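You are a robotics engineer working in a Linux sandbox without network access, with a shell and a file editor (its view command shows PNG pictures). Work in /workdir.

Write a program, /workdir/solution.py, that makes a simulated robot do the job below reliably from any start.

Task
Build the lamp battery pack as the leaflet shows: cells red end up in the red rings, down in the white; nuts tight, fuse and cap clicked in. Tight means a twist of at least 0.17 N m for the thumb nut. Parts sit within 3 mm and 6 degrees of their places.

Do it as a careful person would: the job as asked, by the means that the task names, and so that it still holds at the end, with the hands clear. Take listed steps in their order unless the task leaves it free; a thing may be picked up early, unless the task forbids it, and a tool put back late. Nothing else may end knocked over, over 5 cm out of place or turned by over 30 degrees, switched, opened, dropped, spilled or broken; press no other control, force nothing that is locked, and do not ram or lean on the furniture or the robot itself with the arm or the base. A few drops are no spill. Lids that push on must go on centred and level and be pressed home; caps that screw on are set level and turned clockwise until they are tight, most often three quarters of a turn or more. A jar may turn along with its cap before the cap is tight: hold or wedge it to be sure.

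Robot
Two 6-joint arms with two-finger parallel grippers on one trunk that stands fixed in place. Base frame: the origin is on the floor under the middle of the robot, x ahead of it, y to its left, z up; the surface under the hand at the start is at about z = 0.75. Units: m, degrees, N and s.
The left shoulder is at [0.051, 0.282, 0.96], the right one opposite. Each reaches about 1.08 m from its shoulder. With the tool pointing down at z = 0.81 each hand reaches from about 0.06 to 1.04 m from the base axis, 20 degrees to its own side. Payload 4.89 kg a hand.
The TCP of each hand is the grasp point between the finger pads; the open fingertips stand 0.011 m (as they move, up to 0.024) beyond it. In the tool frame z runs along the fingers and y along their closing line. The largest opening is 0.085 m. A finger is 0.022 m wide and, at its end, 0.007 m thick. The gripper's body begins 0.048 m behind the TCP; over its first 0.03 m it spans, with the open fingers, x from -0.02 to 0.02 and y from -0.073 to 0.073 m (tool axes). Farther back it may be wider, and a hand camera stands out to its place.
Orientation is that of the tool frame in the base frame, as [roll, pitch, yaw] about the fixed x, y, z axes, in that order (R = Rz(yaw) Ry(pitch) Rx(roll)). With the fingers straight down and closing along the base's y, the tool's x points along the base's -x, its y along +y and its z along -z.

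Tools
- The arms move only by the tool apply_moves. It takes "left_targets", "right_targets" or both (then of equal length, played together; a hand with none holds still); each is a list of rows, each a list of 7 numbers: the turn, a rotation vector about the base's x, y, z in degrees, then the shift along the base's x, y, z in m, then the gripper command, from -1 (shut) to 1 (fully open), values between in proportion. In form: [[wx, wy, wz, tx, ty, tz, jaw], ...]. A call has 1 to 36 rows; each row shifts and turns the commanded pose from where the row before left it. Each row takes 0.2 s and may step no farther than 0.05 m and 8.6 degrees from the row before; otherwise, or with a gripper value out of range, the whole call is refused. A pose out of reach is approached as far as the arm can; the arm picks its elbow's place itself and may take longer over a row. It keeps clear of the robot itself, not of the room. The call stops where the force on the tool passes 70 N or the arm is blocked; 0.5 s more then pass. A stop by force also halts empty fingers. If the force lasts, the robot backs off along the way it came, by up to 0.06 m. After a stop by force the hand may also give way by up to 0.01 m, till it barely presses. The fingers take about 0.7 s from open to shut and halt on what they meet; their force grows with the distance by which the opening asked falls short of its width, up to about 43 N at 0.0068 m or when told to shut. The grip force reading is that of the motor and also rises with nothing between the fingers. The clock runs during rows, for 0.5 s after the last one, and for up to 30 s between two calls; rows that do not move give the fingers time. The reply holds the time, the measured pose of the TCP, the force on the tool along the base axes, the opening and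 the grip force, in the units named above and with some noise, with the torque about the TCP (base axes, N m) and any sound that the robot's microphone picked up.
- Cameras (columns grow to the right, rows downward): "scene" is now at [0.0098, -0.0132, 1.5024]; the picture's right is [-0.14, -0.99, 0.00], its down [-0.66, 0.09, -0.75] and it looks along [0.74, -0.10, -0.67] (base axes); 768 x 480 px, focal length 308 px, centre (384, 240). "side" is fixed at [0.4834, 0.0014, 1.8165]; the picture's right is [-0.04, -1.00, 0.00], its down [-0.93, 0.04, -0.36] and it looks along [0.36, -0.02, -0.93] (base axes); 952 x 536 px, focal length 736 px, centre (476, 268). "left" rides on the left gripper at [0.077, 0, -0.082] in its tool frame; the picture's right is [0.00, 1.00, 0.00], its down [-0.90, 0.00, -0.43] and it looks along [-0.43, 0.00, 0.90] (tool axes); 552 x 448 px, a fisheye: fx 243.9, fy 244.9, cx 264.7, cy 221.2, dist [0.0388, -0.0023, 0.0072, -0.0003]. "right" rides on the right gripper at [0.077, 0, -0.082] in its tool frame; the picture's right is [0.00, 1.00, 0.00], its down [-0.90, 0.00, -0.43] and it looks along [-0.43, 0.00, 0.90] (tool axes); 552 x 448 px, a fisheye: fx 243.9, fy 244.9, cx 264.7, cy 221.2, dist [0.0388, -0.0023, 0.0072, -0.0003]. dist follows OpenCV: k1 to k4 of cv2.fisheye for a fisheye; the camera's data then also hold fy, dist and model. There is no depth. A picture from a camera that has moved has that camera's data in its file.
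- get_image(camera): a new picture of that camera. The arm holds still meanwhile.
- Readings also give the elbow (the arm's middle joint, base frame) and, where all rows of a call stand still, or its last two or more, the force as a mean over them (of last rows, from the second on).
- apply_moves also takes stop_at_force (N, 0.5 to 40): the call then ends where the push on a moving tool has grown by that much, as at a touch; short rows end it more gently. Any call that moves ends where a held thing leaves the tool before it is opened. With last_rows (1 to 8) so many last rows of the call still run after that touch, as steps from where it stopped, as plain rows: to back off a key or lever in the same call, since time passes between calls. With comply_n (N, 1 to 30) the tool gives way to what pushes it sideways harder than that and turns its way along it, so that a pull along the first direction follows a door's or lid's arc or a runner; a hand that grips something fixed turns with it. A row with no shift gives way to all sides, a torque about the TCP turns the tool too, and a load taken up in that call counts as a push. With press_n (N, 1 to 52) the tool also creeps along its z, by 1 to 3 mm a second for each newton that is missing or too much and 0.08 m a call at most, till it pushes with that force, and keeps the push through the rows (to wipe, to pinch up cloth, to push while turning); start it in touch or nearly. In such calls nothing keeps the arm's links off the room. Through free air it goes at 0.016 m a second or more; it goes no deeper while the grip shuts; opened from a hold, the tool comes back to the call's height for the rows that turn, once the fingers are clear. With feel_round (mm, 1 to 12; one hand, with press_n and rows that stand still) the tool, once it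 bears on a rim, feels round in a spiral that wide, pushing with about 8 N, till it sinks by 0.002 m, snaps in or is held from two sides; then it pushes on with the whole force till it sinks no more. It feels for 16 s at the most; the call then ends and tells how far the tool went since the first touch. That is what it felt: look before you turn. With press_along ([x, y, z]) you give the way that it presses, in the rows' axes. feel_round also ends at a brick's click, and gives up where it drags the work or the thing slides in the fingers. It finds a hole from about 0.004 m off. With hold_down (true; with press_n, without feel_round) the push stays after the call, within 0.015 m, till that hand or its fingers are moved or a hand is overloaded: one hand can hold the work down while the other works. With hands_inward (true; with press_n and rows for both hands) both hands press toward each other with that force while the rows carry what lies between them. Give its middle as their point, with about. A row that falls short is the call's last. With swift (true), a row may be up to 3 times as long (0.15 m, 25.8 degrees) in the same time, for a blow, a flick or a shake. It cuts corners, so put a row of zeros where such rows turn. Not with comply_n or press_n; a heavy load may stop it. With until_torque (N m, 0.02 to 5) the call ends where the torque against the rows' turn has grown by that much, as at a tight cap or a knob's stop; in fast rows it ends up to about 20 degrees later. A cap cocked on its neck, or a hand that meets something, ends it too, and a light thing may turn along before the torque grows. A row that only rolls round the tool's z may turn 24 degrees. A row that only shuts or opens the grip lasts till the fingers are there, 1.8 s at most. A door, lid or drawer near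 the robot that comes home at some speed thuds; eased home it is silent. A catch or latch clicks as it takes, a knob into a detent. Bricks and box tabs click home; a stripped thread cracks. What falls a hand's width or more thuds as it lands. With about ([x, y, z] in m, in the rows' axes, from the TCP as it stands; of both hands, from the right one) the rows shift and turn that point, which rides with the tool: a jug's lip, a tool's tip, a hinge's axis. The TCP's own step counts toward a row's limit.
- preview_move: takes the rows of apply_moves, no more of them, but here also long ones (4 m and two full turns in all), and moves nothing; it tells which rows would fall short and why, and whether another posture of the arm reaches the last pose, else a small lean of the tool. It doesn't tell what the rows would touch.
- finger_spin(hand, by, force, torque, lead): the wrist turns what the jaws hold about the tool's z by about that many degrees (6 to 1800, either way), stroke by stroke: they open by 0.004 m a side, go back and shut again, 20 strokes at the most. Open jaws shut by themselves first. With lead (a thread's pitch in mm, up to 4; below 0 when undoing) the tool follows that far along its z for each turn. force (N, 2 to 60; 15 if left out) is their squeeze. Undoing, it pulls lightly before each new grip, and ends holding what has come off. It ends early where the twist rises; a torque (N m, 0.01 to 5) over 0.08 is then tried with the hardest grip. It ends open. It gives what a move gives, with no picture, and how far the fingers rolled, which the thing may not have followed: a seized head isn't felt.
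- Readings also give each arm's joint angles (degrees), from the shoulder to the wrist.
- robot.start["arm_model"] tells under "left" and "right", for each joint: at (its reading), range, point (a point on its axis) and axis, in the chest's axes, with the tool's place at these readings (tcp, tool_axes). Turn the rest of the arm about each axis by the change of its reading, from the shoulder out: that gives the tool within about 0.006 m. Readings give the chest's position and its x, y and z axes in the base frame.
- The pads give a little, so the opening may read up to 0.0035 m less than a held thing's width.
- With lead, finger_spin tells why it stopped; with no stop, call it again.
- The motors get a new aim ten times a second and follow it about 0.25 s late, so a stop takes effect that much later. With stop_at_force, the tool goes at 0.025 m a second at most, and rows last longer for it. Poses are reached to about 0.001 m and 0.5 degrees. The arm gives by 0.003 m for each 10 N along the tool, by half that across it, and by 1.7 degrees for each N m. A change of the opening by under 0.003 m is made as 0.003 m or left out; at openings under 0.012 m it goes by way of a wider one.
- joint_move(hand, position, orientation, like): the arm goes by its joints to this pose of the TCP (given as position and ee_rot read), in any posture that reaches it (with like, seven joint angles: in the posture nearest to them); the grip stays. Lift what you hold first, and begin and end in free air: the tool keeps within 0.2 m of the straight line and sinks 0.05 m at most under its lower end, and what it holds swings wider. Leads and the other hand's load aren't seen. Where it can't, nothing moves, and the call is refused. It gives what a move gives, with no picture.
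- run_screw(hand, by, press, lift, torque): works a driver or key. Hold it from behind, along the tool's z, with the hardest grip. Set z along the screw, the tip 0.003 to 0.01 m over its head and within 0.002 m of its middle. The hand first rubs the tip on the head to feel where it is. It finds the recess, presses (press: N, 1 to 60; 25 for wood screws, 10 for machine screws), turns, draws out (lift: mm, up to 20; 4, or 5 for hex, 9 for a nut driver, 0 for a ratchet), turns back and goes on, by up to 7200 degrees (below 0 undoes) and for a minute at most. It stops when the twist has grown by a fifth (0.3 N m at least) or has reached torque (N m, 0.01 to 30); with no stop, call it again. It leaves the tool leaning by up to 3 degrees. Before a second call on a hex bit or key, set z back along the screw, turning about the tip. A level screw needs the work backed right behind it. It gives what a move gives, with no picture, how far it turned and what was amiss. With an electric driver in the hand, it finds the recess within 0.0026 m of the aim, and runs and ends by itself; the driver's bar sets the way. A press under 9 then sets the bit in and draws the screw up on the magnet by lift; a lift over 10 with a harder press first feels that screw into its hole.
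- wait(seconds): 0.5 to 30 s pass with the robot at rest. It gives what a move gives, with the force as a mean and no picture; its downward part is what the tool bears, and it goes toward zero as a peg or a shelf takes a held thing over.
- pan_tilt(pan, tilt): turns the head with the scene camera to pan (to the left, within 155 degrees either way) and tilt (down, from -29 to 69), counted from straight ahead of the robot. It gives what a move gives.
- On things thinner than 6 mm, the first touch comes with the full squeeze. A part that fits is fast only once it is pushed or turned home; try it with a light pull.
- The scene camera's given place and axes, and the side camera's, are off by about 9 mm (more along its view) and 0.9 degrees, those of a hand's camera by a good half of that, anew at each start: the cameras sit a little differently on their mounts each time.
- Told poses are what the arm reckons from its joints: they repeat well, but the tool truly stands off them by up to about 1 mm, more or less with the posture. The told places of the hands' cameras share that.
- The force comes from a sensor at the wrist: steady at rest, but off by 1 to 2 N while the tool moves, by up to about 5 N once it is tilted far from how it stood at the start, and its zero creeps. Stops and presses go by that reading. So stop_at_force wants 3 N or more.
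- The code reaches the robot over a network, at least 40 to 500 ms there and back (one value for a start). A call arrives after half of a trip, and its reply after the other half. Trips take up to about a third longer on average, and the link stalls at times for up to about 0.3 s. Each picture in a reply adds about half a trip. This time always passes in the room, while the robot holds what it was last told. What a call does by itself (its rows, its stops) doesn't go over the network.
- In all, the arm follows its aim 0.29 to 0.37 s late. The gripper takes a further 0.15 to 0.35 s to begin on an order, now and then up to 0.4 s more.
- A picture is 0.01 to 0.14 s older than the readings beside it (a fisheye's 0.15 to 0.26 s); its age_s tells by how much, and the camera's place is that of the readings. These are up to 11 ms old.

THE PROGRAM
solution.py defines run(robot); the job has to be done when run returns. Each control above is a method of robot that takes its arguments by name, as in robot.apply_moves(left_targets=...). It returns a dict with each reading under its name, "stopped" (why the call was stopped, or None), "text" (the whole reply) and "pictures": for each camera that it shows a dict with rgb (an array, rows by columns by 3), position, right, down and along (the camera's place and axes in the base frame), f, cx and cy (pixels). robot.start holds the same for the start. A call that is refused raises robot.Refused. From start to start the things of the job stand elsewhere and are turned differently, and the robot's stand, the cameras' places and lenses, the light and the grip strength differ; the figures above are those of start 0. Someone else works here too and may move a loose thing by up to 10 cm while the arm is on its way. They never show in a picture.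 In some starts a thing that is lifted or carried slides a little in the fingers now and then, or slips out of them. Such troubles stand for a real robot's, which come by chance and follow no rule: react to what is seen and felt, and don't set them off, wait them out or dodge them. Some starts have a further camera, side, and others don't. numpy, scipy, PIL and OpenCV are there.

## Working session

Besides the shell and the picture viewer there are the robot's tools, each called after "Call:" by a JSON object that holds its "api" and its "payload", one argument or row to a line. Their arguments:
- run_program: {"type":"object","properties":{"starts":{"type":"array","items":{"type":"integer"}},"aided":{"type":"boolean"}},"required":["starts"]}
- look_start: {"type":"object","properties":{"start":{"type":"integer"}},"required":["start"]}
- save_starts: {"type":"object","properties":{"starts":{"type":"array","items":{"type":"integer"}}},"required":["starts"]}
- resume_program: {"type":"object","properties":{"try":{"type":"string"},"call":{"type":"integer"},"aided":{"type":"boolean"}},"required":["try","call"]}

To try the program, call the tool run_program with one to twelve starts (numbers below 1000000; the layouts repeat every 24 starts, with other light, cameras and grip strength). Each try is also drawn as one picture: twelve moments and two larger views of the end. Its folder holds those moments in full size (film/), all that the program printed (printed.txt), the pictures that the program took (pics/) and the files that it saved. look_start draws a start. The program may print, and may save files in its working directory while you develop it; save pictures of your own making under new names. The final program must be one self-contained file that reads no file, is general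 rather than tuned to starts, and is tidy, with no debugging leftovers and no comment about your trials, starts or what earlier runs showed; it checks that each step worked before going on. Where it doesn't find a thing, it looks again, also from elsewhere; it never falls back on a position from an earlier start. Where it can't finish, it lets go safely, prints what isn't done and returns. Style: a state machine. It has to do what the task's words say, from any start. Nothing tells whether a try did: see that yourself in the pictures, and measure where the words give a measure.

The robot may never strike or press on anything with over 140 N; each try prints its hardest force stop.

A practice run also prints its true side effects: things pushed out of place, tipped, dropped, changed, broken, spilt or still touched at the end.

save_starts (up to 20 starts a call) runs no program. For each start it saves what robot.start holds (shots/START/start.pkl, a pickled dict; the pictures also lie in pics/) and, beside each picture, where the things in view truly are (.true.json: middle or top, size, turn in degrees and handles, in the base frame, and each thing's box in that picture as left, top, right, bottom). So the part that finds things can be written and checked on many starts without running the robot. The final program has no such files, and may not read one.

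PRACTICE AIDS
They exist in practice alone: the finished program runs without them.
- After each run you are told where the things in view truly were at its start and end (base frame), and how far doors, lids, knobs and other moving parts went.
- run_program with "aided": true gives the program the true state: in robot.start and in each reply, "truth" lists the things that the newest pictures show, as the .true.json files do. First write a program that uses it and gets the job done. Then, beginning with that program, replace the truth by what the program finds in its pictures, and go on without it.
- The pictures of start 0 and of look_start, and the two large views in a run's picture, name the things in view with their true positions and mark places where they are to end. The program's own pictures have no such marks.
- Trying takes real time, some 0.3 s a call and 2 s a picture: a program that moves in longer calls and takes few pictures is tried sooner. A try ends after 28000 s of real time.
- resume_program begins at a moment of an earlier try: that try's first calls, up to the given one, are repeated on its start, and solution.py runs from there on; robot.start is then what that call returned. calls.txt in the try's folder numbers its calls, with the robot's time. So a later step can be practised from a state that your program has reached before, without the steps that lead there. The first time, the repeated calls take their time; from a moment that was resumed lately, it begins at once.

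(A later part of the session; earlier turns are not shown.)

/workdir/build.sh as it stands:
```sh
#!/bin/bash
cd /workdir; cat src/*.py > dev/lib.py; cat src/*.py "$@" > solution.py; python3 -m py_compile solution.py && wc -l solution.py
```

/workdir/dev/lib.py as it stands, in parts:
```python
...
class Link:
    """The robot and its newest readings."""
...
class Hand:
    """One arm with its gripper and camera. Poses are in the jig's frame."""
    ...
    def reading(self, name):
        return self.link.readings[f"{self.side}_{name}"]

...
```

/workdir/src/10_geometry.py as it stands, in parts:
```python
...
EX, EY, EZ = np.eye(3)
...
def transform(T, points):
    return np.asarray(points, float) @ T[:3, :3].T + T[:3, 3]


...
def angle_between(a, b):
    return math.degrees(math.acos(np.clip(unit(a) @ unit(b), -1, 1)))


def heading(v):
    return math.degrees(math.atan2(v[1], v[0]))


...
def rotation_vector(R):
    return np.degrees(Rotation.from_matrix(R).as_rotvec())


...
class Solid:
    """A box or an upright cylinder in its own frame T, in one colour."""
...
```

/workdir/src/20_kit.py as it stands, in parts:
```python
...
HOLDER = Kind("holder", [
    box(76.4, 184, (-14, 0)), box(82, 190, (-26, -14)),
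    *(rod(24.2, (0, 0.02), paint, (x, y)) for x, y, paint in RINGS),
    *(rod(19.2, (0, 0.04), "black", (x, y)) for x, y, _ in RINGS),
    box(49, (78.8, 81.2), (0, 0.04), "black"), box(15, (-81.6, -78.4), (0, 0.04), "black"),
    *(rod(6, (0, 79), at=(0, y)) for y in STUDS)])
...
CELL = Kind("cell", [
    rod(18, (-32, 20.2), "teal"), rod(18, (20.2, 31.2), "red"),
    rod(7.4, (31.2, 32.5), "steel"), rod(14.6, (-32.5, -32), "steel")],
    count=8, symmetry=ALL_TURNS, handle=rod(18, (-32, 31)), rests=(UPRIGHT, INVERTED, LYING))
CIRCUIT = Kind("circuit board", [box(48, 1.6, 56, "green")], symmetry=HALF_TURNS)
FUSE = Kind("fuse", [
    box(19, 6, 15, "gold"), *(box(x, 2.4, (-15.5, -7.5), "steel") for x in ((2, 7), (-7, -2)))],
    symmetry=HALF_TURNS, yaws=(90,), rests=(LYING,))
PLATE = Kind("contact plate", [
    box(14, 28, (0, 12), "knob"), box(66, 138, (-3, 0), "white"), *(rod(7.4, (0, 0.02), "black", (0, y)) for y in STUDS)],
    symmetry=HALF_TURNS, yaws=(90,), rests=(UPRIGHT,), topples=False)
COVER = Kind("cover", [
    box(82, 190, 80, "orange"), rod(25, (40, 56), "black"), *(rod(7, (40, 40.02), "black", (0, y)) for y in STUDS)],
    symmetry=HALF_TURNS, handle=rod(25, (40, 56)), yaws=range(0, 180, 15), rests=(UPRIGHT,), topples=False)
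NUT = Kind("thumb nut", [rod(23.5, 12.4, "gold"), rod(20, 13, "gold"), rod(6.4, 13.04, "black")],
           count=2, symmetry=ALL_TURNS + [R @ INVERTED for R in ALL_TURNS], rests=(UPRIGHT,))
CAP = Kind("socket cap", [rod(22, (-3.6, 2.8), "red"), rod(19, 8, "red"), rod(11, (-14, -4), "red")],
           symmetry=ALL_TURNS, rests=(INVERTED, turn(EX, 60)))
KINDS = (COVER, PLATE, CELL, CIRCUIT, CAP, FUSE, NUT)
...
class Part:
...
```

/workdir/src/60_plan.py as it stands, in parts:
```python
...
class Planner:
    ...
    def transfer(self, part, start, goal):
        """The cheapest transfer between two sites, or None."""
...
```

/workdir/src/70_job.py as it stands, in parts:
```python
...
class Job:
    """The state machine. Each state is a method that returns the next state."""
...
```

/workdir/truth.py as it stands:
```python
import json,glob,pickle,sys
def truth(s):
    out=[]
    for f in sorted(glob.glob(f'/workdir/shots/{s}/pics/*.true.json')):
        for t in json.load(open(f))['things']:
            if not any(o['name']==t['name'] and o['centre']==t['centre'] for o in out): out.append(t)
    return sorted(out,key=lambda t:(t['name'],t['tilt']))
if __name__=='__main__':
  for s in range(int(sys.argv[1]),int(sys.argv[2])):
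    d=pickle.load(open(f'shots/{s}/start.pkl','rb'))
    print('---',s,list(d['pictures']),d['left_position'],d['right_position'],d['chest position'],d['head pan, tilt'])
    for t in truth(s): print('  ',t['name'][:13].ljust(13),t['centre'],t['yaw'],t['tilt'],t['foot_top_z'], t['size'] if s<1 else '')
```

```bash
cd /workdir; cat > dev/tail.py <<'E'
# ---------------- development hooks (not part of the final program)
import os, pickle, time, traceback, re
_KN={k.name:k for k in KINDS+(HOLDER,)}
_TN={CELL:'battery cell',CIRCUIT:'circuit board',PLATE:'contact plate',COVER:'pack cover',FUSE:'plug fuse',NUT:'thumb nut',CAP:'socket cap',HOLDER:'cell holder'}
class _D: n=0; job=None; state=''; t=0; y0=None; truth=[]; log=None
np.set_printoptions(precision=1,suppress=True,linewidth=200)
def _w(*a): print(*a,file=_D.log,flush=True)
def _mid(p):
    k=p.kind.skin; return transform(p.T,(k.min(0)+k.max(0))/2)
def _err(p):
    L=[t for t in _D.truth if t['name']==_TN[p.kind]]
    if not L or _D.y0 is None: return ''
    c=[np.array(t['centre'])-[0.84,_D.y0,0.788] for t in L]; k=int(np.argmin([np.linalg.norm(x-_mid(p)) for x in c]))
    return f"err {(_mid(p)-c[k])*1e3} truetilt {L[k]['tilt']} yaw {L[k]['yaw']}"
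def _snap(J):
    return dict(hands=[(h.side,h.jig,h.mount,h.grey,h.asked,None if h.load is None else J.loose.index(h.load),h.grip) for h in J.hands],holder=J.holder.T,loose=[(p.kind.name,p.T) for p in J.loose],
      seats=[None if s.part is None else s.part.T for s in J.seats],backdrop=[(s.T,s.half,s.round,s.paint) for s in J.backdrop],state=_D.state,n=_D.n,y0=_D.y0,
      part=J.loose.index(J.transfer.part) if J.transfer and J.transfer.part in J.loose else None)
def _restore(J,S):
    J.holder.T=S['holder']; J.loose=[Part(_KN[n],T) for n,T in S['loose']]; J.backdrop=[Solid(*b) for b in S['backdrop']]; J.uncalibrated=[]
    for h,(_,jig,mount,grey,asked,load,grip) in zip(J.hands,S['hands']):
        h.jig,h.mount,h.grey,h.asked,h.grip=jig,mount,grey,asked,grip; h.load=None if load is None else J.loose[load]
    for s,T in zip(J.seats,S['seats']): s.part=None if T is None else Part(s.kind,T)
_call=Link.call
def _logged(self,control,**k):
    _D.n+=1
    try: r=_call(self,control,**k)
    except Setback as e: _w(_D.n,control,'REFUSED',e); raise
    if r.get('truth') is not None and control=='get_image': _D.truth=r['truth']
    if control=='get_image': _D.pic=r['pictures'][k['camera']]; return r
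    _D.t=r.get('time_s',_D.t); side=k.get('hand') or [x for x in k if x.endswith('_targets')][0][:-8]; h=[h for h in _D.job.hands if h.side==side][0]
    opts={a:b for a,b in k.items() if not a.endswith('_targets') and a!='press_along'}
    extra=[l[:150] for l in r['text'].split('\n') if not re.match(r'(time_s|left_|right_|chest|head|elbow|truth)',l) and l.strip()]
    _w(f"  {_D.n} t{_D.t:.0f} {side[0]} rows{len(k.get(side+'_targets',[]))}",opts or '',h.T[:3,3]*1e3,'F',np.array(h.reading('wrist_force')),f"w{h.opening*1e3:.1f}",extra or '')
    return r
Link.call=_logged
_look=Hand.look
def _looked(self):
    v=_look(self); pic=dict(_D.pic); pic['rgb']=cv2.imencode('.png',pic['rgb'])[1]
    pickle.dump(dict(pic=pic,told=v.tool,w=v.opening,cam=self.side,snap=_snap(_D.job),truth=_D.truth),open(f'v{_D.n:04d}.pkl','wb')); _w(f'  {_D.n} look'); return v
Hand.look=_looked
_fit=fit
def fit(part,*a,**k):
    T=part.T; m=_fit(part,*a,**k)
    if _D.state not in('survey','search','calibrate'): _w(f'      fit {part.kind.name} met {m:.2f}',part.position*1e3,'moved',(part.position-T[:3,3])*1e3,rotation_vector(part.T[:3,:3]@T[:3,:3].T),_err(part))
    return m
def _wrap(name):
    f=getattr(Job,name)
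    def g(self):
        _D.state=name; t=time.process_time()
        if name=='choose': pickle.dump(_snap(self),open(f's{_D.n:04d}.pkl','wb'))
        _w(f'== {name} at call {_D.n} t{_D.t:.0f}')
        try: nxt=f(self)
        except Setback as e: _w('!! SETBACK',e); raise
        if name=='choose' and nxt.__name__=='approach':
            t=self.transfer; _w(f'   PLAN {t.part.kind.name} {t.hand.side}',t.start[:3,3]*1e3,'->',t.goal[:3,3]*1e3,'seat' if t.seat else 'rest',f'cost {t.cost:.1f} tilts',[round(angle_between((T@t.hold)[:3,2],-EZ)) for T in (t.start,t.goal)],'camera',round(heading((t.goal@t.hold)[:3,0])),'hold',t.hold[:3,3]*1e3)
        if name in('survey','search'): _w('   missing',[k.name for k in self.missing])
        return nxt
    g.__name__=name; setattr(Job,name,g)
for _n in 'calibrate survey search choose approach grasp carry set_down insert release press tighten verify recover finish stow inspect'.split():
    if hasattr(Job,_n): _wrap(_n)
def run(robot):
    _D.log=open('dev.log','w'); J=_D.job=Job(robot)
    P=[t for t in robot.start.get('truth',[]) if t['name']=='contact plate']
    if P: _D.y0=P[0]['centre'][1]+0.22
    if robot.start['time_s']>5:
        S=pickle.load(open(open('/workdir/dev/resume.txt').read().strip(),'rb')); _restore(J,S); _D.n=S['n']; _D.y0=S['y0']; Job.calibrate=Job.choose
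    try: J.run()
    except Exception: _w(traceback.format_exc()); print(traceback.format_exc()[-600:])
    _w('cpu',time.process_time())
E
./build.sh dev/tail.py
```

```text
1737 solution.py
```

Call:
{"api": "run_program", "payload": {
  "starts": [0,2],
  "aided": true
}}

```text
start 0: the program ran to its end; ended at 629 s after 318 calls; force stops 0; side effects: lp pcb is still touched; picture: runs/010_start0/film.png
truly, at the start (base frame, m): battery cell middle [0.901, -0.186, 0.794], turned 45.0 degrees; battery cell middle [0.915, 0.175, 0.798], turned -90.0 degrees; battery cell middle [0.984, 0.229, 0.794], turned 121.0 degrees; battery cell middle [0.915, 0.275, 0.798], turned -90.0 degrees; battery cell middle [0.871, 0.08, 0.794], turned -113.0 degrees; battery cell middle [0.855, 0.175, 0.798], turned -90.0 degrees; battery cell middle [0.871, 0.345, 0.794], turned 72.0 degrees; battery cell middle [0.855, 0.225, 0.798], turned -90.0 degrees; circuit board middle [0.75, 0.141, 0.794], turned -90.0 degrees; contact plate middle [0.75, -0.28, 0.779], turned -90.0 degrees; pack cover middle [0.907, -0.382, 0.81], turned -127.0 degrees; plug fuse middle [0.741, 0.189, 0.765], turned -23.0 degrees; thumb nut middle [0.758, -0.097, 0.768], turned 17.0 degrees; thumb nut middle [0.783, -0.479, 0.763], turned 180.0 degrees; socket cap middle [0.75, 0.3, 0.777], turned -90.0 degrees; cell holder middle [0.84, -0.06, 0.814], turned -90.0 degrees
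truly, at the end (base frame, m): battery cell middle [0.861, -0.072, 0.8], turned 60.0 degrees; battery cell middle [0.819, -0.096, 0.8], turned -164.0 degrees; battery cell middle [0.819, -0.072, 0.8], turned 91.0 degrees; battery cell middle [0.861, -0.096, 0.8], turned -165.0 degrees; battery cell middle [0.819, -0.024, 0.8], turned -68.0 degrees; battery cell middle [0.819, -0.048, 0.8], turned -150.0 degrees; battery cell middle [0.861, -0.024, 0.8], turned 27.0 degrees; battery cell middle [0.861, -0.048, 0.8], turned -179.0 degrees; circuit board middle [0.409, 0.5, 1.041], turned -90.0 degrees; contact plate middle [0.75, -0.28, 0.779], turned -90.0 degrees; pack cover middle [0.907, -0.382, 0.81], turned -127.0 degrees; plug fuse middle [0.741, 0.189, 0.765], turned -23.0 degrees; thumb nut middle [0.758, -0.097, 0.768], turned 17.0 degrees; thumb nut middle [0.783, -0.479, 0.763], turned 180.0 degrees; socket cap middle [0.75, 0.3, 0.777], turned -90.0 degrees
Fitted: cell
Fitted: cell
Fitted: cell
Fitted: cell
Fitted: cell
Fitted: cell
Fitted: cell
Fitted: cell
Setback in insert: the circuit board can't be fitted as it now lies in the fingers
Not fitted: circuit board, fuse, contact plate, cover, thumb nut, thumb nut, socket cap

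start 2: the program ran to its end; ended at 709 s after 349 calls; force stops 0; side effects: lp fuse is still touched; picture: runs/010_start2/film.png
truly, at the start (base frame, m): battery cell middle [0.955, 0.063, 0.794], turned 77.0 degrees; battery cell middle [0.915, 0.275, 0.798], turned -90.0 degrees; battery cell middle [1.002, 0.303, 0.794], turned -126.0 degrees; battery cell middle [0.915, 0.375, 0.798], turned -90.0 degrees; battery cell middle [0.892, 0.199, 0.794], turned -114.0 degrees; battery cell middle [0.855, 0.275, 0.798], turned -90.0 degrees; battery cell middle [0.806, 0.446, 0.794], turned 90.0 degrees; battery cell middle [0.855, 0.325, 0.798], turned -90.0 degrees; circuit board middle [0.75, 0.241, 0.794], turned -90.0 degrees; contact plate middle [0.75, -0.18, 0.779], turned -90.0 degrees; pack cover middle [0.971, -0.273, 0.81], turned 163.0 degrees; plug fuse middle [0.697, 0.045, 0.765], turned -23.0 degrees; thumb nut middle [0.752, -0.347, 0.768], turned 94.0 degrees; thumb nut middle [0.825, -0.211, 0.768], turned -24.0 degrees; socket cap middle [0.75, 0.4, 0.777], turned -90.0 degrees
truly, at the end (base frame, m): battery cell middle [0.82, 0.028, 0.8], turned 77.0 degrees; battery cell middle [0.861, 0.051, 0.8], turned -166.0 degrees; battery cell middle [0.82, 0.076, 0.8], turned -126.0 degrees; battery cell middle [0.861, 0.003, 0.8], turned 180.0 degrees; battery cell middle [0.862, 0.076, 0.8], turned -149.0 degrees; battery cell middle [0.82, 0.051, 0.8], turned -165.0 degrees; battery cell middle [0.862, 0.027, 0.8], turned 91.0 degrees; battery cell middle [0.82, 0.004, 0.8], turned -165.0 degrees; circuit board middle [0.841, 0.12, 0.796], turned -90.0 degrees; contact plate middle [0.75, -0.18, 0.779], turned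 -90.0 degrees; pack cover middle [0.971, -0.273, 0.81], turned 163.0 degrees; plug fuse middle [0.405, -0.5, 1.051], turned 180.0 degrees; thumb nut middle [0.752, -0.347, 0.768], turned 93.0 degrees; thumb nut middle [0.825, -0.211, 0.768], turned -24.0 degrees; socket cap middle [0.75, 0.4, 0.777], turned -90.0 degrees
Fitted: cell
Fitted: cell
Fitted: cell
Fitted: cell
Fitted: cell
Fitted: cell
Fitted: cell
Fitted: cell
Fitted: circuit board
Setback in insert: the fuse can't be fitted as it now lies in the fingers
Not fitted: fuse, contact plate, cover, thumb nut, thumb nut, socket cap
```

```bash
cd /workdir; grep -n "PLAN" runs/010_start0/dev.log | cut -c1-170; echo; awk '/PLAN cell/{n++} n==1' runs/010_start0/dev.log | cut -c1-190 | head -50
```

```text
70:   PLAN cell right [  61.  -125.8    6.9] -> [ 21.  -12.   12.5] seat cost 0.0 tilts [0, 0] camera -165 hold [ 0.   0.  34.3]
124:   PLAN cell left [ 31.  140.1   6.6] -> [-20.6  36.2  12.5] seat cost 0.0 tilts [0, 0] camera -150 hold [ 0.   0.  34.3]
181:   PLAN cell left [143.3 288.6   7.3] -> [-21.1 -12.   12.6] seat cost 0.2 tilts [15, 15] camera 150 hold [-3.3  0.  35.1]
235:   PLAN cell left [ 30.5 404.9   7.2] -> [21.1 36.1 12.4] seat cost 0.1 tilts [7, 8] camera 135 hold [-1.5  0.  34.2]
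287:   PLAN cell left [ 14.5 235.   12.1] -> [-20.9  12.2  12.6] seat cost 0.1 tilts [8, 8] camera 105 hold [  1.5   0.  -35.2]
341:   PLAN cell left [ 74.4 234.8  11.8] -> [-21.  -35.8  12.5] seat cost 0.2 tilts [7, 8] camera 105 hold [  1.5   0.  -35.2]
395:   PLAN cell left [ 14.6 285.   11.4] -> [21.1 12.  12.3] seat cost 0.4 tilts [15, 15] camera 90 hold [  3.3   0.  -36.1]
449:   PLAN cell left [ 74.3 334.5  11.4] -> [ 21.4 -36.4  12.6] seat cost 0.8 tilts [22, 23] camera 105 hold [  5.5   0.  -33.4]
503:   PLAN circuit board left [-90.4 201.2   6. ] -> [ 0.5 79.8 15.8] seat cost 0.6 tilts [15, 15] camera 180 hold [-18.2   0.   39.1]

   PLAN cell right [  61.  -125.8    6.9] -> [ 21.  -12.   12.5] seat cost 0.0 tilts [0, 0] camera -165 hold [ 0.   0.  34.3]
== approach at call 64 t162
  65 t198 r rows23  [  61.2 -126.5   96.1] F [0.2 0.2 0.4] w28.1 ["right joints allow a turn about the tool's z of: [80.0, -260.0]"]
  66 look
  67 t203 r rows18  [  61.5 -125.7   86.4] F [0.  0.1 0.4] w28.1 ["right joints allow a turn about the tool's z of: [160.0, -180.0]"]
  68 look
      fit cell met 0.82 [  62.  -125.7    6.5] moved [ 1.1  0.1 -0.5] [ 0.  -0.2 -0. ] err [1.3 0.3 0.5] truetilt 0 yaw 45.0
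      fit cell met 0.80 [  62.2 -125.7    6.5] moved [ 1.2  0.1 -0.5] [-0.  -0.6 -0. ] err [1.5 0.3 0.5] truetilt 0 yaw 45.0
      fit cell met 0.82 [  62.1 -125.7    6.5] moved [-0.1  0.   0. ] [0.  0.2 0. ] err [1.3 0.3 0.5] truetilt 0 yaw 45.0
== grasp at call 68 t203
  69 t205 r rows2  [  61.3 -125.9   85.6] F [0.2 0.2 0.5] w28.1 ["right joints allow a turn about the tool's z of: [160.0, -180.0]"]
  70 t206 r rows2  [  62.5 -124.8   85.6] F [0.3 0.1 0.3] w28.1 ["right joints allow a turn about the tool's z of: [160.0, -180.0]"]
  71 t207 r rows2  [  61.7 -125.8   86.4] F [0.4 0.1 0.2] w28.1 ["right joints allow a turn about the tool's z of: [160.0, -180.0]"]
  72 t210 r rows12 {'stop_at_force': 5} [  61.9 -125.8   40.6] F [0.  0.1 0.8] w28.1 ["right joints allow a turn about the tool's z of: [160.0, -180.0]"]
  73 look
      fit cell met 0.92 [  62.1 -125.7    6.2] moved [ 0.1  0.  -0.3] [0.  0.1 0. ] err [1.4 0.3 0.2] truetilt 0 yaw 45.0
      fit cell met 0.85 [  62.1 -125.7    6.4] moved [ 0.   0.  -0.1] [ 0.  -0.1  0. ] err [1.3 0.3 0.4] truetilt 0 yaw 45.0
  74 t212 r rows2  [  61.9 -125.9   40.5] F [ 0.2 -0.2  0.2] w28.1 ["right joints allow a turn about the tool's z of: [160.0, -180.0]"]
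  75 t213 r rows2  [  61.9 -125.9   40.5] F [0.5 0.  0.1] w28.1 ["right joints allow a turn about the tool's z of: [160.0, -180.0]"]
  76 t214 r rows2  [  61.8 -125.2   41.4] F [-0.1  0.1 -0.2] w28.1 ["right joints allow a turn about the tool's z of: [160.0, -180.0]"]
  77 t215 r rows1  [  61.8 -125.3   41.4] F [ 0.2 -0.4  0. ] w18.4 ["right joints allow a turn about the tool's z of: [160.0, -180.0]"]
  78 t217 r rows6  [  62.  -125.2   75.9] F [ 0.3  0.3 -0.8] w18.4 ["right joints allow a turn about the tool's z of: [160.0, -180.0]"]
== carry at call 78 t217
  79 look
      fit cell met 0.97 [  62.3 -125.1   40.8] moved [ 0.  -0.1 -0.1] [-0.3  0.6  0. ] err [ 1.5 -0.1 -0.2] truetilt 0 yaw 45.0
      fit cell met 0.97 [  62.7 -125.    40.1] moved [ 0.4 -0.1 -0.8] [-0.2  0.9  0. ] err [ 2.  -0.  -0.9] truetilt 0 yaw 45.0
      fit cell met 0.97 [  62.7 -125.1   40. ] moved [ 0.  -0.  -0.1] [-0.2  0.1  0. ] err [ 2.  -0.1 -1. ] truetilt 0 yaw 45.0
  80 t220 r rows12  [ 19.9 -12.6 117.7] F [ 0.4 -0.6 -0.5] w18.4 ["right joints allow a turn about the tool's z of: [170.0, -170.0]"]
== insert at call 80 t220
  81 look
      fit cell met 0.96 [ 20.7 -12.7  82.5] moved [ 0.5 -0.1 -0.1] [-0.2  0.3 -0. ] err [ 0.9  0.3 -0.5] truetilt 1 yaw 60.0
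      fit cell met 0.97 [ 21.2 -12.4  81.5] moved [ 1.   0.2 -1.1] [-0.3  0.7 -0. ] err [ 1.5  0.6 -1.5] truetilt 1 yaw 60.0
      fit cell met 0.96 [ 21.2 -12.6  81.5] moved [-0.  -0.1  0. ] [-0. -0.  0.] err [ 1.5  0.5 -1.5] truetilt 1 yaw 60.0
      fit holder met 0.97 [ 0.5  0.1 -0.2] moved [ 0.5  0.1 -0.2] [ 0.  0. -0.] err [0.5 0.1 0.3] truetilt 0 yaw -90.0
  82 t222 r rows2  [ 21.2 -11.7 117.7] F [ 0.  -0.3 -0.5] w18.4 ["right joints allow a turn about the tool's z of: [170.0, -170.0]"]
  83 t223 r rows2  [ 20.1 -11.6 117.3] F [ 0.3 -0.2 -0.9] w18.4 ["right joints allow a turn about the tool's z of: [170.0, -170.0]"]
  84 t224 r rows2  [ 21.  -12.9 117.2] F [ 0.2  0.  -0.4] w18.4 ["right joints allow a turn about the tool's z of: [170.0, -170.0]"]
  85 t228 r rows12 {'stop_at_force': 5} [ 20.5 -11.7  73.3] F [-0.1 -0.2 -0.2] w18.4 ["right joints allow a turn about the tool's z of: [170.0, -170.0]"]
  86 look
      fit cell met 0.96 [ 21.3 -11.4  38.1] moved [-0.3  0.1 -0. ] [0.2 0.  0. ] err [ 0.6 -0.3  0.1] truetilt 1 yaw 60.0
      fit cell met 0.93 [ 21.  -11.6  38.4] moved [-0.6 -0.   0.3] [ 0.1 -0.   0. ] err [ 0.3 -0.5  0.4] truetilt 1 yaw 60.0
      fit cell met 0.96 [ 21.3 -11.4  38.1] moved [ 0.2  0.2 -0.3] [ 0.1 -0.1  0. ] err [ 0.5 -0.3  0.1] truetilt 1 yaw 60.0
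      fit holder met 0.97 [ 0.4  0.2 -0. ] moved [-0.1  0.1  0.2] [0. 0. 0.] err [0.4 0.2 0.5] truetilt 0 yaw -90.0
  87 t229 r rows2  [ 20.6 -11.7  70.1] F [ 0.1  0.  -0.1] w18.4 ["right joints allow a turn about the tool's z of: [170.0, -170.0]"]
  88 t230 r rows2  [ 20.5 -12.6  71.2] F [ 0.1  0.3 -0.3] w18.4 ["right joints allow a turn about the tool's z of: [170.0, -170.0]"]
  89 t231 r rows2  [ 20.8 -11.6  70.8] F [ 0.1 -0.1 -0.6] w18.4 ["right joints allow a turn about the tool's z of: [170.0, -170.0]"]
  90 t236 r rows18 {'stop_at_force': 5} [ 20.6 -11.6  47.4] F [-0.1 -0.1  3.1] w18.4 ["right joints allow a turn about the tool's z of: [170.0, -170.0]"]
== release at call 90 t236
  91 t237 r rows1  [ 20.7 -11.7  45.4] F [0.2 0.3 0.3] w28.1 ["right joints allow a turn about the tool's z of: [170.0, -170.0]"]
  92 t239 r rows5  [ 20.4 -11.6  75.5] F [-0.2  0.3 -0.7] w28.1 ["right joints allow a turn about the tool's z of: [170.0, -170.0]"]
```

```bash
cd /workdir; awk '/PLAN circ/{n++} n==1' runs/010_start0/dev.log | cut -c1-190 | grep -v " look"; echo; awk '/PLAN circ/{n++} n==1' runs/010_start2/dev.log | cut -c1-190 | grep -v " look" | tail -62; grep -c feel_round runs/010_start*/dev.log
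```

```text
   PLAN circuit board left [-90.4 201.2   6. ] -> [ 0.5 79.8 15.8] seat cost 0.6 tilts [15, 15] camera 180 hold [-18.2   0.   39.1]
== approach at call 299 t589
  300 t596 l rows16  [-108.7  201.6  100.4] F [-0.2 -0.6  0. ] w14.0 ["left joints allow a turn about the tool's z of: [100.0, -240.0]"]
  302 t600 l rows18  [-108.3  201.6   90.5] F [-0.1 -0.7  0.5] w14.0 ["left joints allow a turn about the tool's z of: [180.0, -160.0]"]
      fit circuit board met 0.66 [-89.8 200.8   2.9] moved [ 0.6 -0.4 -3. ] [-0.5  0.2  0.3] err [ 0.2 -0.2 -3.1] truetilt 2 yaw -90.0
      fit circuit board met 0.63 [-89.8 200.7   3.4] moved [ 0.6 -0.5 -2.5] [-0.   0.2  0.2] err [ 0.2 -0.3 -2.6] truetilt 2 yaw -90.0
      fit circuit board met 0.67 [-89.8 200.7   3.2] moved [ 0.  -0.1 -0.2] [ 0.1  0.1 -0. ] err [ 0.2 -0.3 -2.8] truetilt 2 yaw -90.0
== grasp at call 303 t600
  304 t602 l rows2  [-108.4  201.6   87.5] F [-0.7 -0.4  0.3] w14.0 ["left joints allow a turn about the tool's z of: [180.0, -160.0]"]
  305 t603 l rows2  [-107.7  200.5   86.4] F [-0.3 -0.6  0.2] w14.0 ["left joints allow a turn about the tool's z of: [180.0, -160.0]"]
  306 t604 l rows2  [-107.4  201.2   87.5] F [-0.4 -0.3 -0.1] w14.0 ["left joints allow a turn about the tool's z of: [180.0, -160.0]"]
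  307 t607 l rows12 {'stop_at_force': 5} [-107.6  201.6   41.7] F [-0.6 -0.4  0.3] w14.0 ["left joints allow a turn about the tool's z of: [180.0, -160.0]"]
      fit circuit board met 0.47 [-90.3 200.9   2.6] moved [-0.4  0.1 -0.3] [-1.7 -0.2  0.5] err [-0.3 -0.1 -3.4] truetilt 2 yaw -90.0
      fit circuit board met 0.56 [-89.8 200.8   3.1] moved [0.  0.  0.2] [-0.6  0.1 -0.1] err [ 0.2 -0.2 -2.9] truetilt 2 yaw -90.0
  309 t609 l rows2  [-108.7  201.    42.2] F [ 0.  -0.2  0.1] w14.0 ["left joints allow a turn about the tool's z of: [180.0, -160.0]"]
  310 t610 l rows2  [-107.7  201.9   42.3] F [-0.3 -0.2 -0.5] w14.0 ["left joints allow a turn about the tool's z of: [180.0, -160.0]"]
  311 t611 l rows2  [-107.7  201.8   42.3] F [-0.7 -0.6 -0.6] w14.0 ["left joints allow a turn about the tool's z of: [180.0, -160.0]"]
  312 t612 l rows1  [-108.   201.4   42.1] F [-0.7 -2.3 -0.5] w1.6 ["left joints allow a turn about the tool's z of: [180.0, -160.0]"]
  313 t614 l rows6  [-107.3  201.6   77.5] F [ 0.   0.1 -0.6] w1.6 ["left joints allow a turn about the tool's z of: [180.0, -160.0]"]
== carry at call 313 t614
      fit circuit board met 0.78 [-88.9 201.   38.5] moved [0.2 0.2 0. ] [ 0.1 -0.1 -0.6] err [ 1.1  0.  -2.5] truetilt 1 yaw -90.0
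      fit circuit board met 0.80 [-86.1 200.8  40.7] moved [3.  0.  2.2] [ 0.2 -6.2 -0.9] err [ 3.9 -0.2 -0.3] truetilt 1 yaw -90.0
      fit circuit board met 0.98 [-86.5 200.8  41. ] moved [-0.3 -0.1  0.3] [ 0.  -3.7 -0.2] err [ 3.5 -0.2 -0. ] truetilt 1 yaw -90.0
  315 t618 l rows13  [-15.   79.4  85.2] F [ 0.2  0.  -0.8] w1.6 ["left joints allow a turn about the tool's z of: [190.0, -150.0]"]
== insert at call 315 t618
      fit circuit board met 0.98 [-0.9 79.2 45.7] moved [-0.3 -0.2 -0. ] [-0.2  0.1  0.3] err [ 2.1 -0.8 -0.3] truetilt 10 yaw -89.0
      fit circuit board met 0.92 [-3.5 79.3 44.7] moved [-2.9 -0.1 -1. ] [-0.1  3.1  0.3] err [-0.5 -0.7 -1.3] truetilt 10 yaw -89.0
      fit circuit board met 0.87 [-4.7 79.2 45.1] moved [-1.2 -0.   0.4] [-0.1 -2.5 -0.1] err [-1.7 -0.8 -0.9] truetilt 10 yaw -89.0
      fit holder met 0.82 [ 0.   0.1 -0.2] moved [-0.5  0.3 -0. ] [ 0.  -0.   0.1] err [0.  0.1 0.3] truetilt 0 yaw -90.0
!! SETBACK the circuit board can't be fitted as it now lies in the fingers
== recover at call 316 t618
== finish at call 316 t618
  317 t626 l rows36  [-320.   546.2  357.4] F [-0.3 -0.5 -0.2] w1.6 ["left joints allow a turn about the tool's z of: [150.0, -200.0]"]
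  318 t629 l rows10  [-439.5  558.9  291.5] F [ 0.4  0.  -0.1] w1.6 ["left joints allow a turn about the tool's z of: [140.0, -210.0]"]
cpu 83.297560653

      fit circuit board met 0.89 [-88.5 200.   39. ] moved [ 1.2 -0.1 -0.9] [ 0.2  5.1 -0.3] err [ 1.5 -0.  -2. ] truetilt 2 yaw -91.0
  315 t636 l rows11  [-17.6  80.5  84.1] F [ 0.2  0.2 -0.1] w1.6 ["left joints allow a turn about the tool's z of: [180.0, -160.0]"]
== insert at call 315 t636
      fit circuit board met 0.86 [ 1.  79.8 45.7] moved [-0.   0.1 -0. ] [ 0.1 -0.   0.3] err [ 0.   0.8 -1.3] truetilt 1 yaw -91.0
      fit circuit board met 0.88 [ 1.  79.8 46.2] moved [-0.   0.1  0.5] [-0.  -0.2  0.7] err [ 0.   0.8 -0.8] truetilt 1 yaw -91.0
      fit circuit board met 0.88 [ 0.3 79.9 47. ] moved [-0.8  0.1  0.8] [-0.  -1.4  0.4] err [-0.7  0.9 -0. ] truetilt 1 yaw -91.0
      fit holder met 0.88 [ 0.6  0.  -0.7] moved [-0.3  0.1 -0.4] [0.  0.  0.1] err [-0.4  0.  -0.2] truetilt 0 yaw -90.0
  317 t638 l rows2  [-17.6  80.5  84.1] F [0.3 0.3 0.1] w1.6 ["left joints allow a turn about the tool's z of: [180.0, -160.0]"]
  318 t639 l rows2  [-17.6  80.3  84.1] F [0.6 0.3 0.5] w1.6 ["left joints allow a turn about the tool's z of: [180.0, -160.0]"]
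  319 t640 l rows2  [-18.5  80.1  83.1] F [ 0.7 -0.1  1.4] w1.6 ["left joints allow a turn about the tool's z of: [180.0, -160.0]"]
  320 t641 l rows4 {'stop_at_force': 5} [-17.8  81.3  71.1] F [ 0.3 -0.6  0.2] w1.6 ["left joints allow a turn about the tool's z of: [180.0, -160.0]"]
      fit circuit board met 0.97 [ 0.8 80.7 32.7] moved [0.  0.1 0. ] [-0.4 -0.1 -0. ] err [-0.2  0.7 -1.3] truetilt 1 yaw -91.0
      fit circuit board met 0.96 [-0.1 80.6 33.2] moved [-0.9  0.   0.5] [-0.3 -3.5  0.4] err [-1.1  0.6 -0.8] truetilt 1 yaw -91.0
      fit circuit board met 0.98 [-2.1 80.7 34.6] moved [-2.   0.   1.4] [-0.1 -3.4  0.2] err [-3.1  0.7  0.6] truetilt 1 yaw -91.0
      fit holder met 0.77 [ 1.  -0.1 -0.7] moved [ 0.3 -0.2  0. ] [ 0. -0. -0.] err [-0.  -0.2 -0.2] truetilt 0 yaw -90.0
  322 t643 l rows2  [-17.1  79.9  68.7] F [0.7 0.  1.2] w1.6 ["left joints allow a turn about the tool's z of: [180.0, -160.0]"]
  323 t644 l rows2  [-17.2  79.8  68.9] F [ 0.6 -0.2  0.9] w1.6 ["left joints allow a turn about the tool's z of: [180.0, -160.0]"]
  324 t645 l rows2  [-17.9  80.6  68.7] F [ 0.3 -0.5  0.5] w1.6 ["left joints allow a turn about the tool's z of: [180.0, -160.0]"]
  325 t648 l rows12 {'stop_at_force': 5} [-17.5  80.5  50.4] F [0.5 0.  1. ] w1.6 ["left joints allow a turn about the tool's z of: [180.0, -160.0]"]
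== release at call 325 t648
  326 t650 l rows1  [-17.5  80.5  50.4] F [ 0.4 -0.3  1.2] w14.1 ["left joints allow a turn about the tool's z of: [180.0, -160.0]"]
  327 t652 l rows5  [-17.6  80.5  80.9] F [0.7 0.  0.7] w14.1 ["left joints allow a turn about the tool's z of: [180.0, -160.0]"]
== verify at call 327 t652
      fit circuit board met 0.57 [ 0.2 79.7 14.6] moved [-0.9 -0.1 -0.7] [ 0.1 -0.5 -0.6] err [-0.8 -0.3  6.6] truetilt 0 yaw -90.0
== choose at call 328 t652
   PLAN fuse right [-147.     6.2  -23. ] -> [  0.8 -80.1   8.8] seat cost 4.9 tilts [60, 30] camera -90 hold [ -0.  -19.9  19.5]
== approach at call 328 t652
  329 t660 l rows36  [-444.   457.8  292. ] F [ 0.1 -0.3  0.1] w14.1 ["left joints allow a turn about the tool's z of: [140.0, -210.0]"]
  330 t669 r rows36  [-164.8   13.7  144.2] F [ 0.3 -1.7  6.6] w28.8 ["right joints allow a turn about the tool's z of: [220.0, -130.0]"]
  331 t671 r rows7  [-164.4   13.9   51.7] F [ 0.3 -1.2  6.1] w28.8 ["right joints allow a turn about the tool's z of: [220.0, -130.0]"]
  333 t676 r rows18  [-164.7   14.1   41.9] F [ 0.1 -1.6  7. ] w28.8 ["right joints allow a turn about the tool's z of: [300.0, -40.0]"]
      fit fuse met 0.84 [-147.     6.7  -24. ] moved [-0.   0.5 -1.1] [-0.  0.  1.] err [-0.4  0.1 -1. ] truetilt 90 yaw -24.0
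      fit fuse met 0.83 [-147.1    6.7  -23.8] moved [-0.1  0.5 -0.9] [-1.   0.6  1.1] err [-0.4  0.1 -0.9] truetilt 90 yaw -24.0
      fit fuse met 0.85 [-147.2    6.7  -23.8] moved [-0.1  0.1  0.1] [-0.7 -0.1 -0.6] err [-0.5  0.1 -0.7] truetilt 90 yaw -24.0
== grasp at call 334 t676
  335 t677 r rows2  [-165.    15.3   40.9] F [ 0.4 -2.4  6.5] w28.8 ["right joints allow a turn about the tool's z of: [300.0, -40.0]"]
  336 t678 r rows2  [-164.8   14.    40.9] F [ 1.2 -2.4  5.5] w28.8 ["right joints allow a turn about the tool's z of: [300.0, -40.0]"]
  337 t680 r rows2  [-164.8   14.1   40.9] F [ 0.7 -1.7  5.5] w28.8 ["right joints allow a turn about the tool's z of: [300.0, -40.0]"]
  338 t683 r rows12 {'stop_at_force': 5} [-165.1   14.4   -4.7] F [ 0.2 -1.5  6.8] w28.8 ["right joints allow a turn about the tool's z of: [300.0, -40.0]"]
      fit fuse met 0.83 [-146.7    6.9  -24.7] moved [ 0.3  0.3 -0.7] [ 0.3  0.1 -0.5] err [-0.1  0.3 -1.7] truetilt 90 yaw -23.0
      fit fuse met 0.84 [-146.9    6.8  -24.2] moved [ 0.1  0.2 -0.2] [-0.  -0.  -0.3] err [-0.3  0.2 -1.2] truetilt 90 yaw -23.0
  340 t684 r rows2  [-163.9   14.4   -4.6] F [ 0.6 -0.8  6.6] w28.8 ["right joints allow a turn about the tool's z of: [300.0, -40.0]"]
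  341 t685 r rows2  [-165.1   15.4   -3.5] F [ 0.1 -1.   6.8] w28.8 ["right joints allow a turn about the tool's z of: [300.0, -40.0]"]
  342 t686 r rows2  [-165.3   14.2   -4.7] F [ 0.4 -1.5  7.3] w28.8 ["right joints allow a turn about the tool's z of: [300.0, -40.0]"]
  343 t688 r rows1  [-165.3   14.3   -4.3] F [ 1.5 -0.5  8.4] w18.9 ["right joints allow a turn about the tool's z of: [300.0, -40.0]"]
  344 t690 r rows6  [-164.5   14.6   29.9] F [-0.1 -1.4  6.1] w18.9 ["right joints allow a turn about the tool's z of: [300.0, -40.0]"]
== carry at call 344 t690
      fit fuse met 0.87 [-146.4    6.6   10. ] moved [0.  0.1 0. ] [-0.1 -0.2  0.1] err [ 0.3  0.  -1. ] truetilt 90 yaw -87.0
      fit fuse met 0.85 [-146.6    6.7   10.4] moved [-0.2  0.1  0.5] [-1.  -1.7  0.1] err [ 0.   0.1 -0.4] truetilt 90 yaw -87.0
      fit fuse met 0.85 [-146.3    6.6    9.5] moved [ 0.4 -0.2 -0.9] [-0.6 -0.9  0.1] err [ 0.4 -0.  -1.3] truetilt 90 yaw -87.0
  346 t698 r rows36  [  -0.1 -100.2   51.9] F [-1.8 -0.5  1.6] w18.9 ["right joints allow a turn about the tool's z of: [250.0, -90.0]"]
== insert at call 346 t698
      fit fuse met 0.44 [ -0.1 -80.4  31.7] moved [ 0.1 -0.1 -0.5] [-0.1 -0.1 -0. ] err [-0.1  1.6 -0.3] truetilt 0 yaw -90.0
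      fit fuse met 0.44 [ -0.1 -80.5  31.6] moved [ 0.1 -0.3 -0.5] [-8.6 -0.3  0.4] err [-0.1  0.9 -0.3] truetilt 0 yaw -90.0
      fit fuse met 0.59 [  0.2 -83.7  32.7] moved [ 0.3 -3.2  1.1] [-8.3 -0.4  0.6] err [ 0.2 -2.9  0.9] truetilt 0 yaw -90.0
      fit holder met 0.71 [ 0.9  0.4 -0.4] moved [-0.1  0.6  0.3] [-0.  0.  0.] err [-0.1  0.4  0.1] truetilt 0 yaw -90.0
!! SETBACK the fuse can't be fitted as it now lies in the fingers
== recover at call 347 t698
== finish at call 347 t698
  348 t707 r rows36  [-393.3 -531.8  314.5] F [-0.4 -1.   0.6] w18.9 ["right joints allow a turn about the tool's z of: [210.0, -130.0]"]
  349 t709 r rows6  [-439.5 -539.6  293.2] F [-0.4 -0.5  1.1] w18.9 ["right joints allow a turn about the tool's z of: [210.0, -140.0]"]
cpu 84.04336757
runs/010_start0/dev.log:0
runs/010_start2/dev.log:1
```

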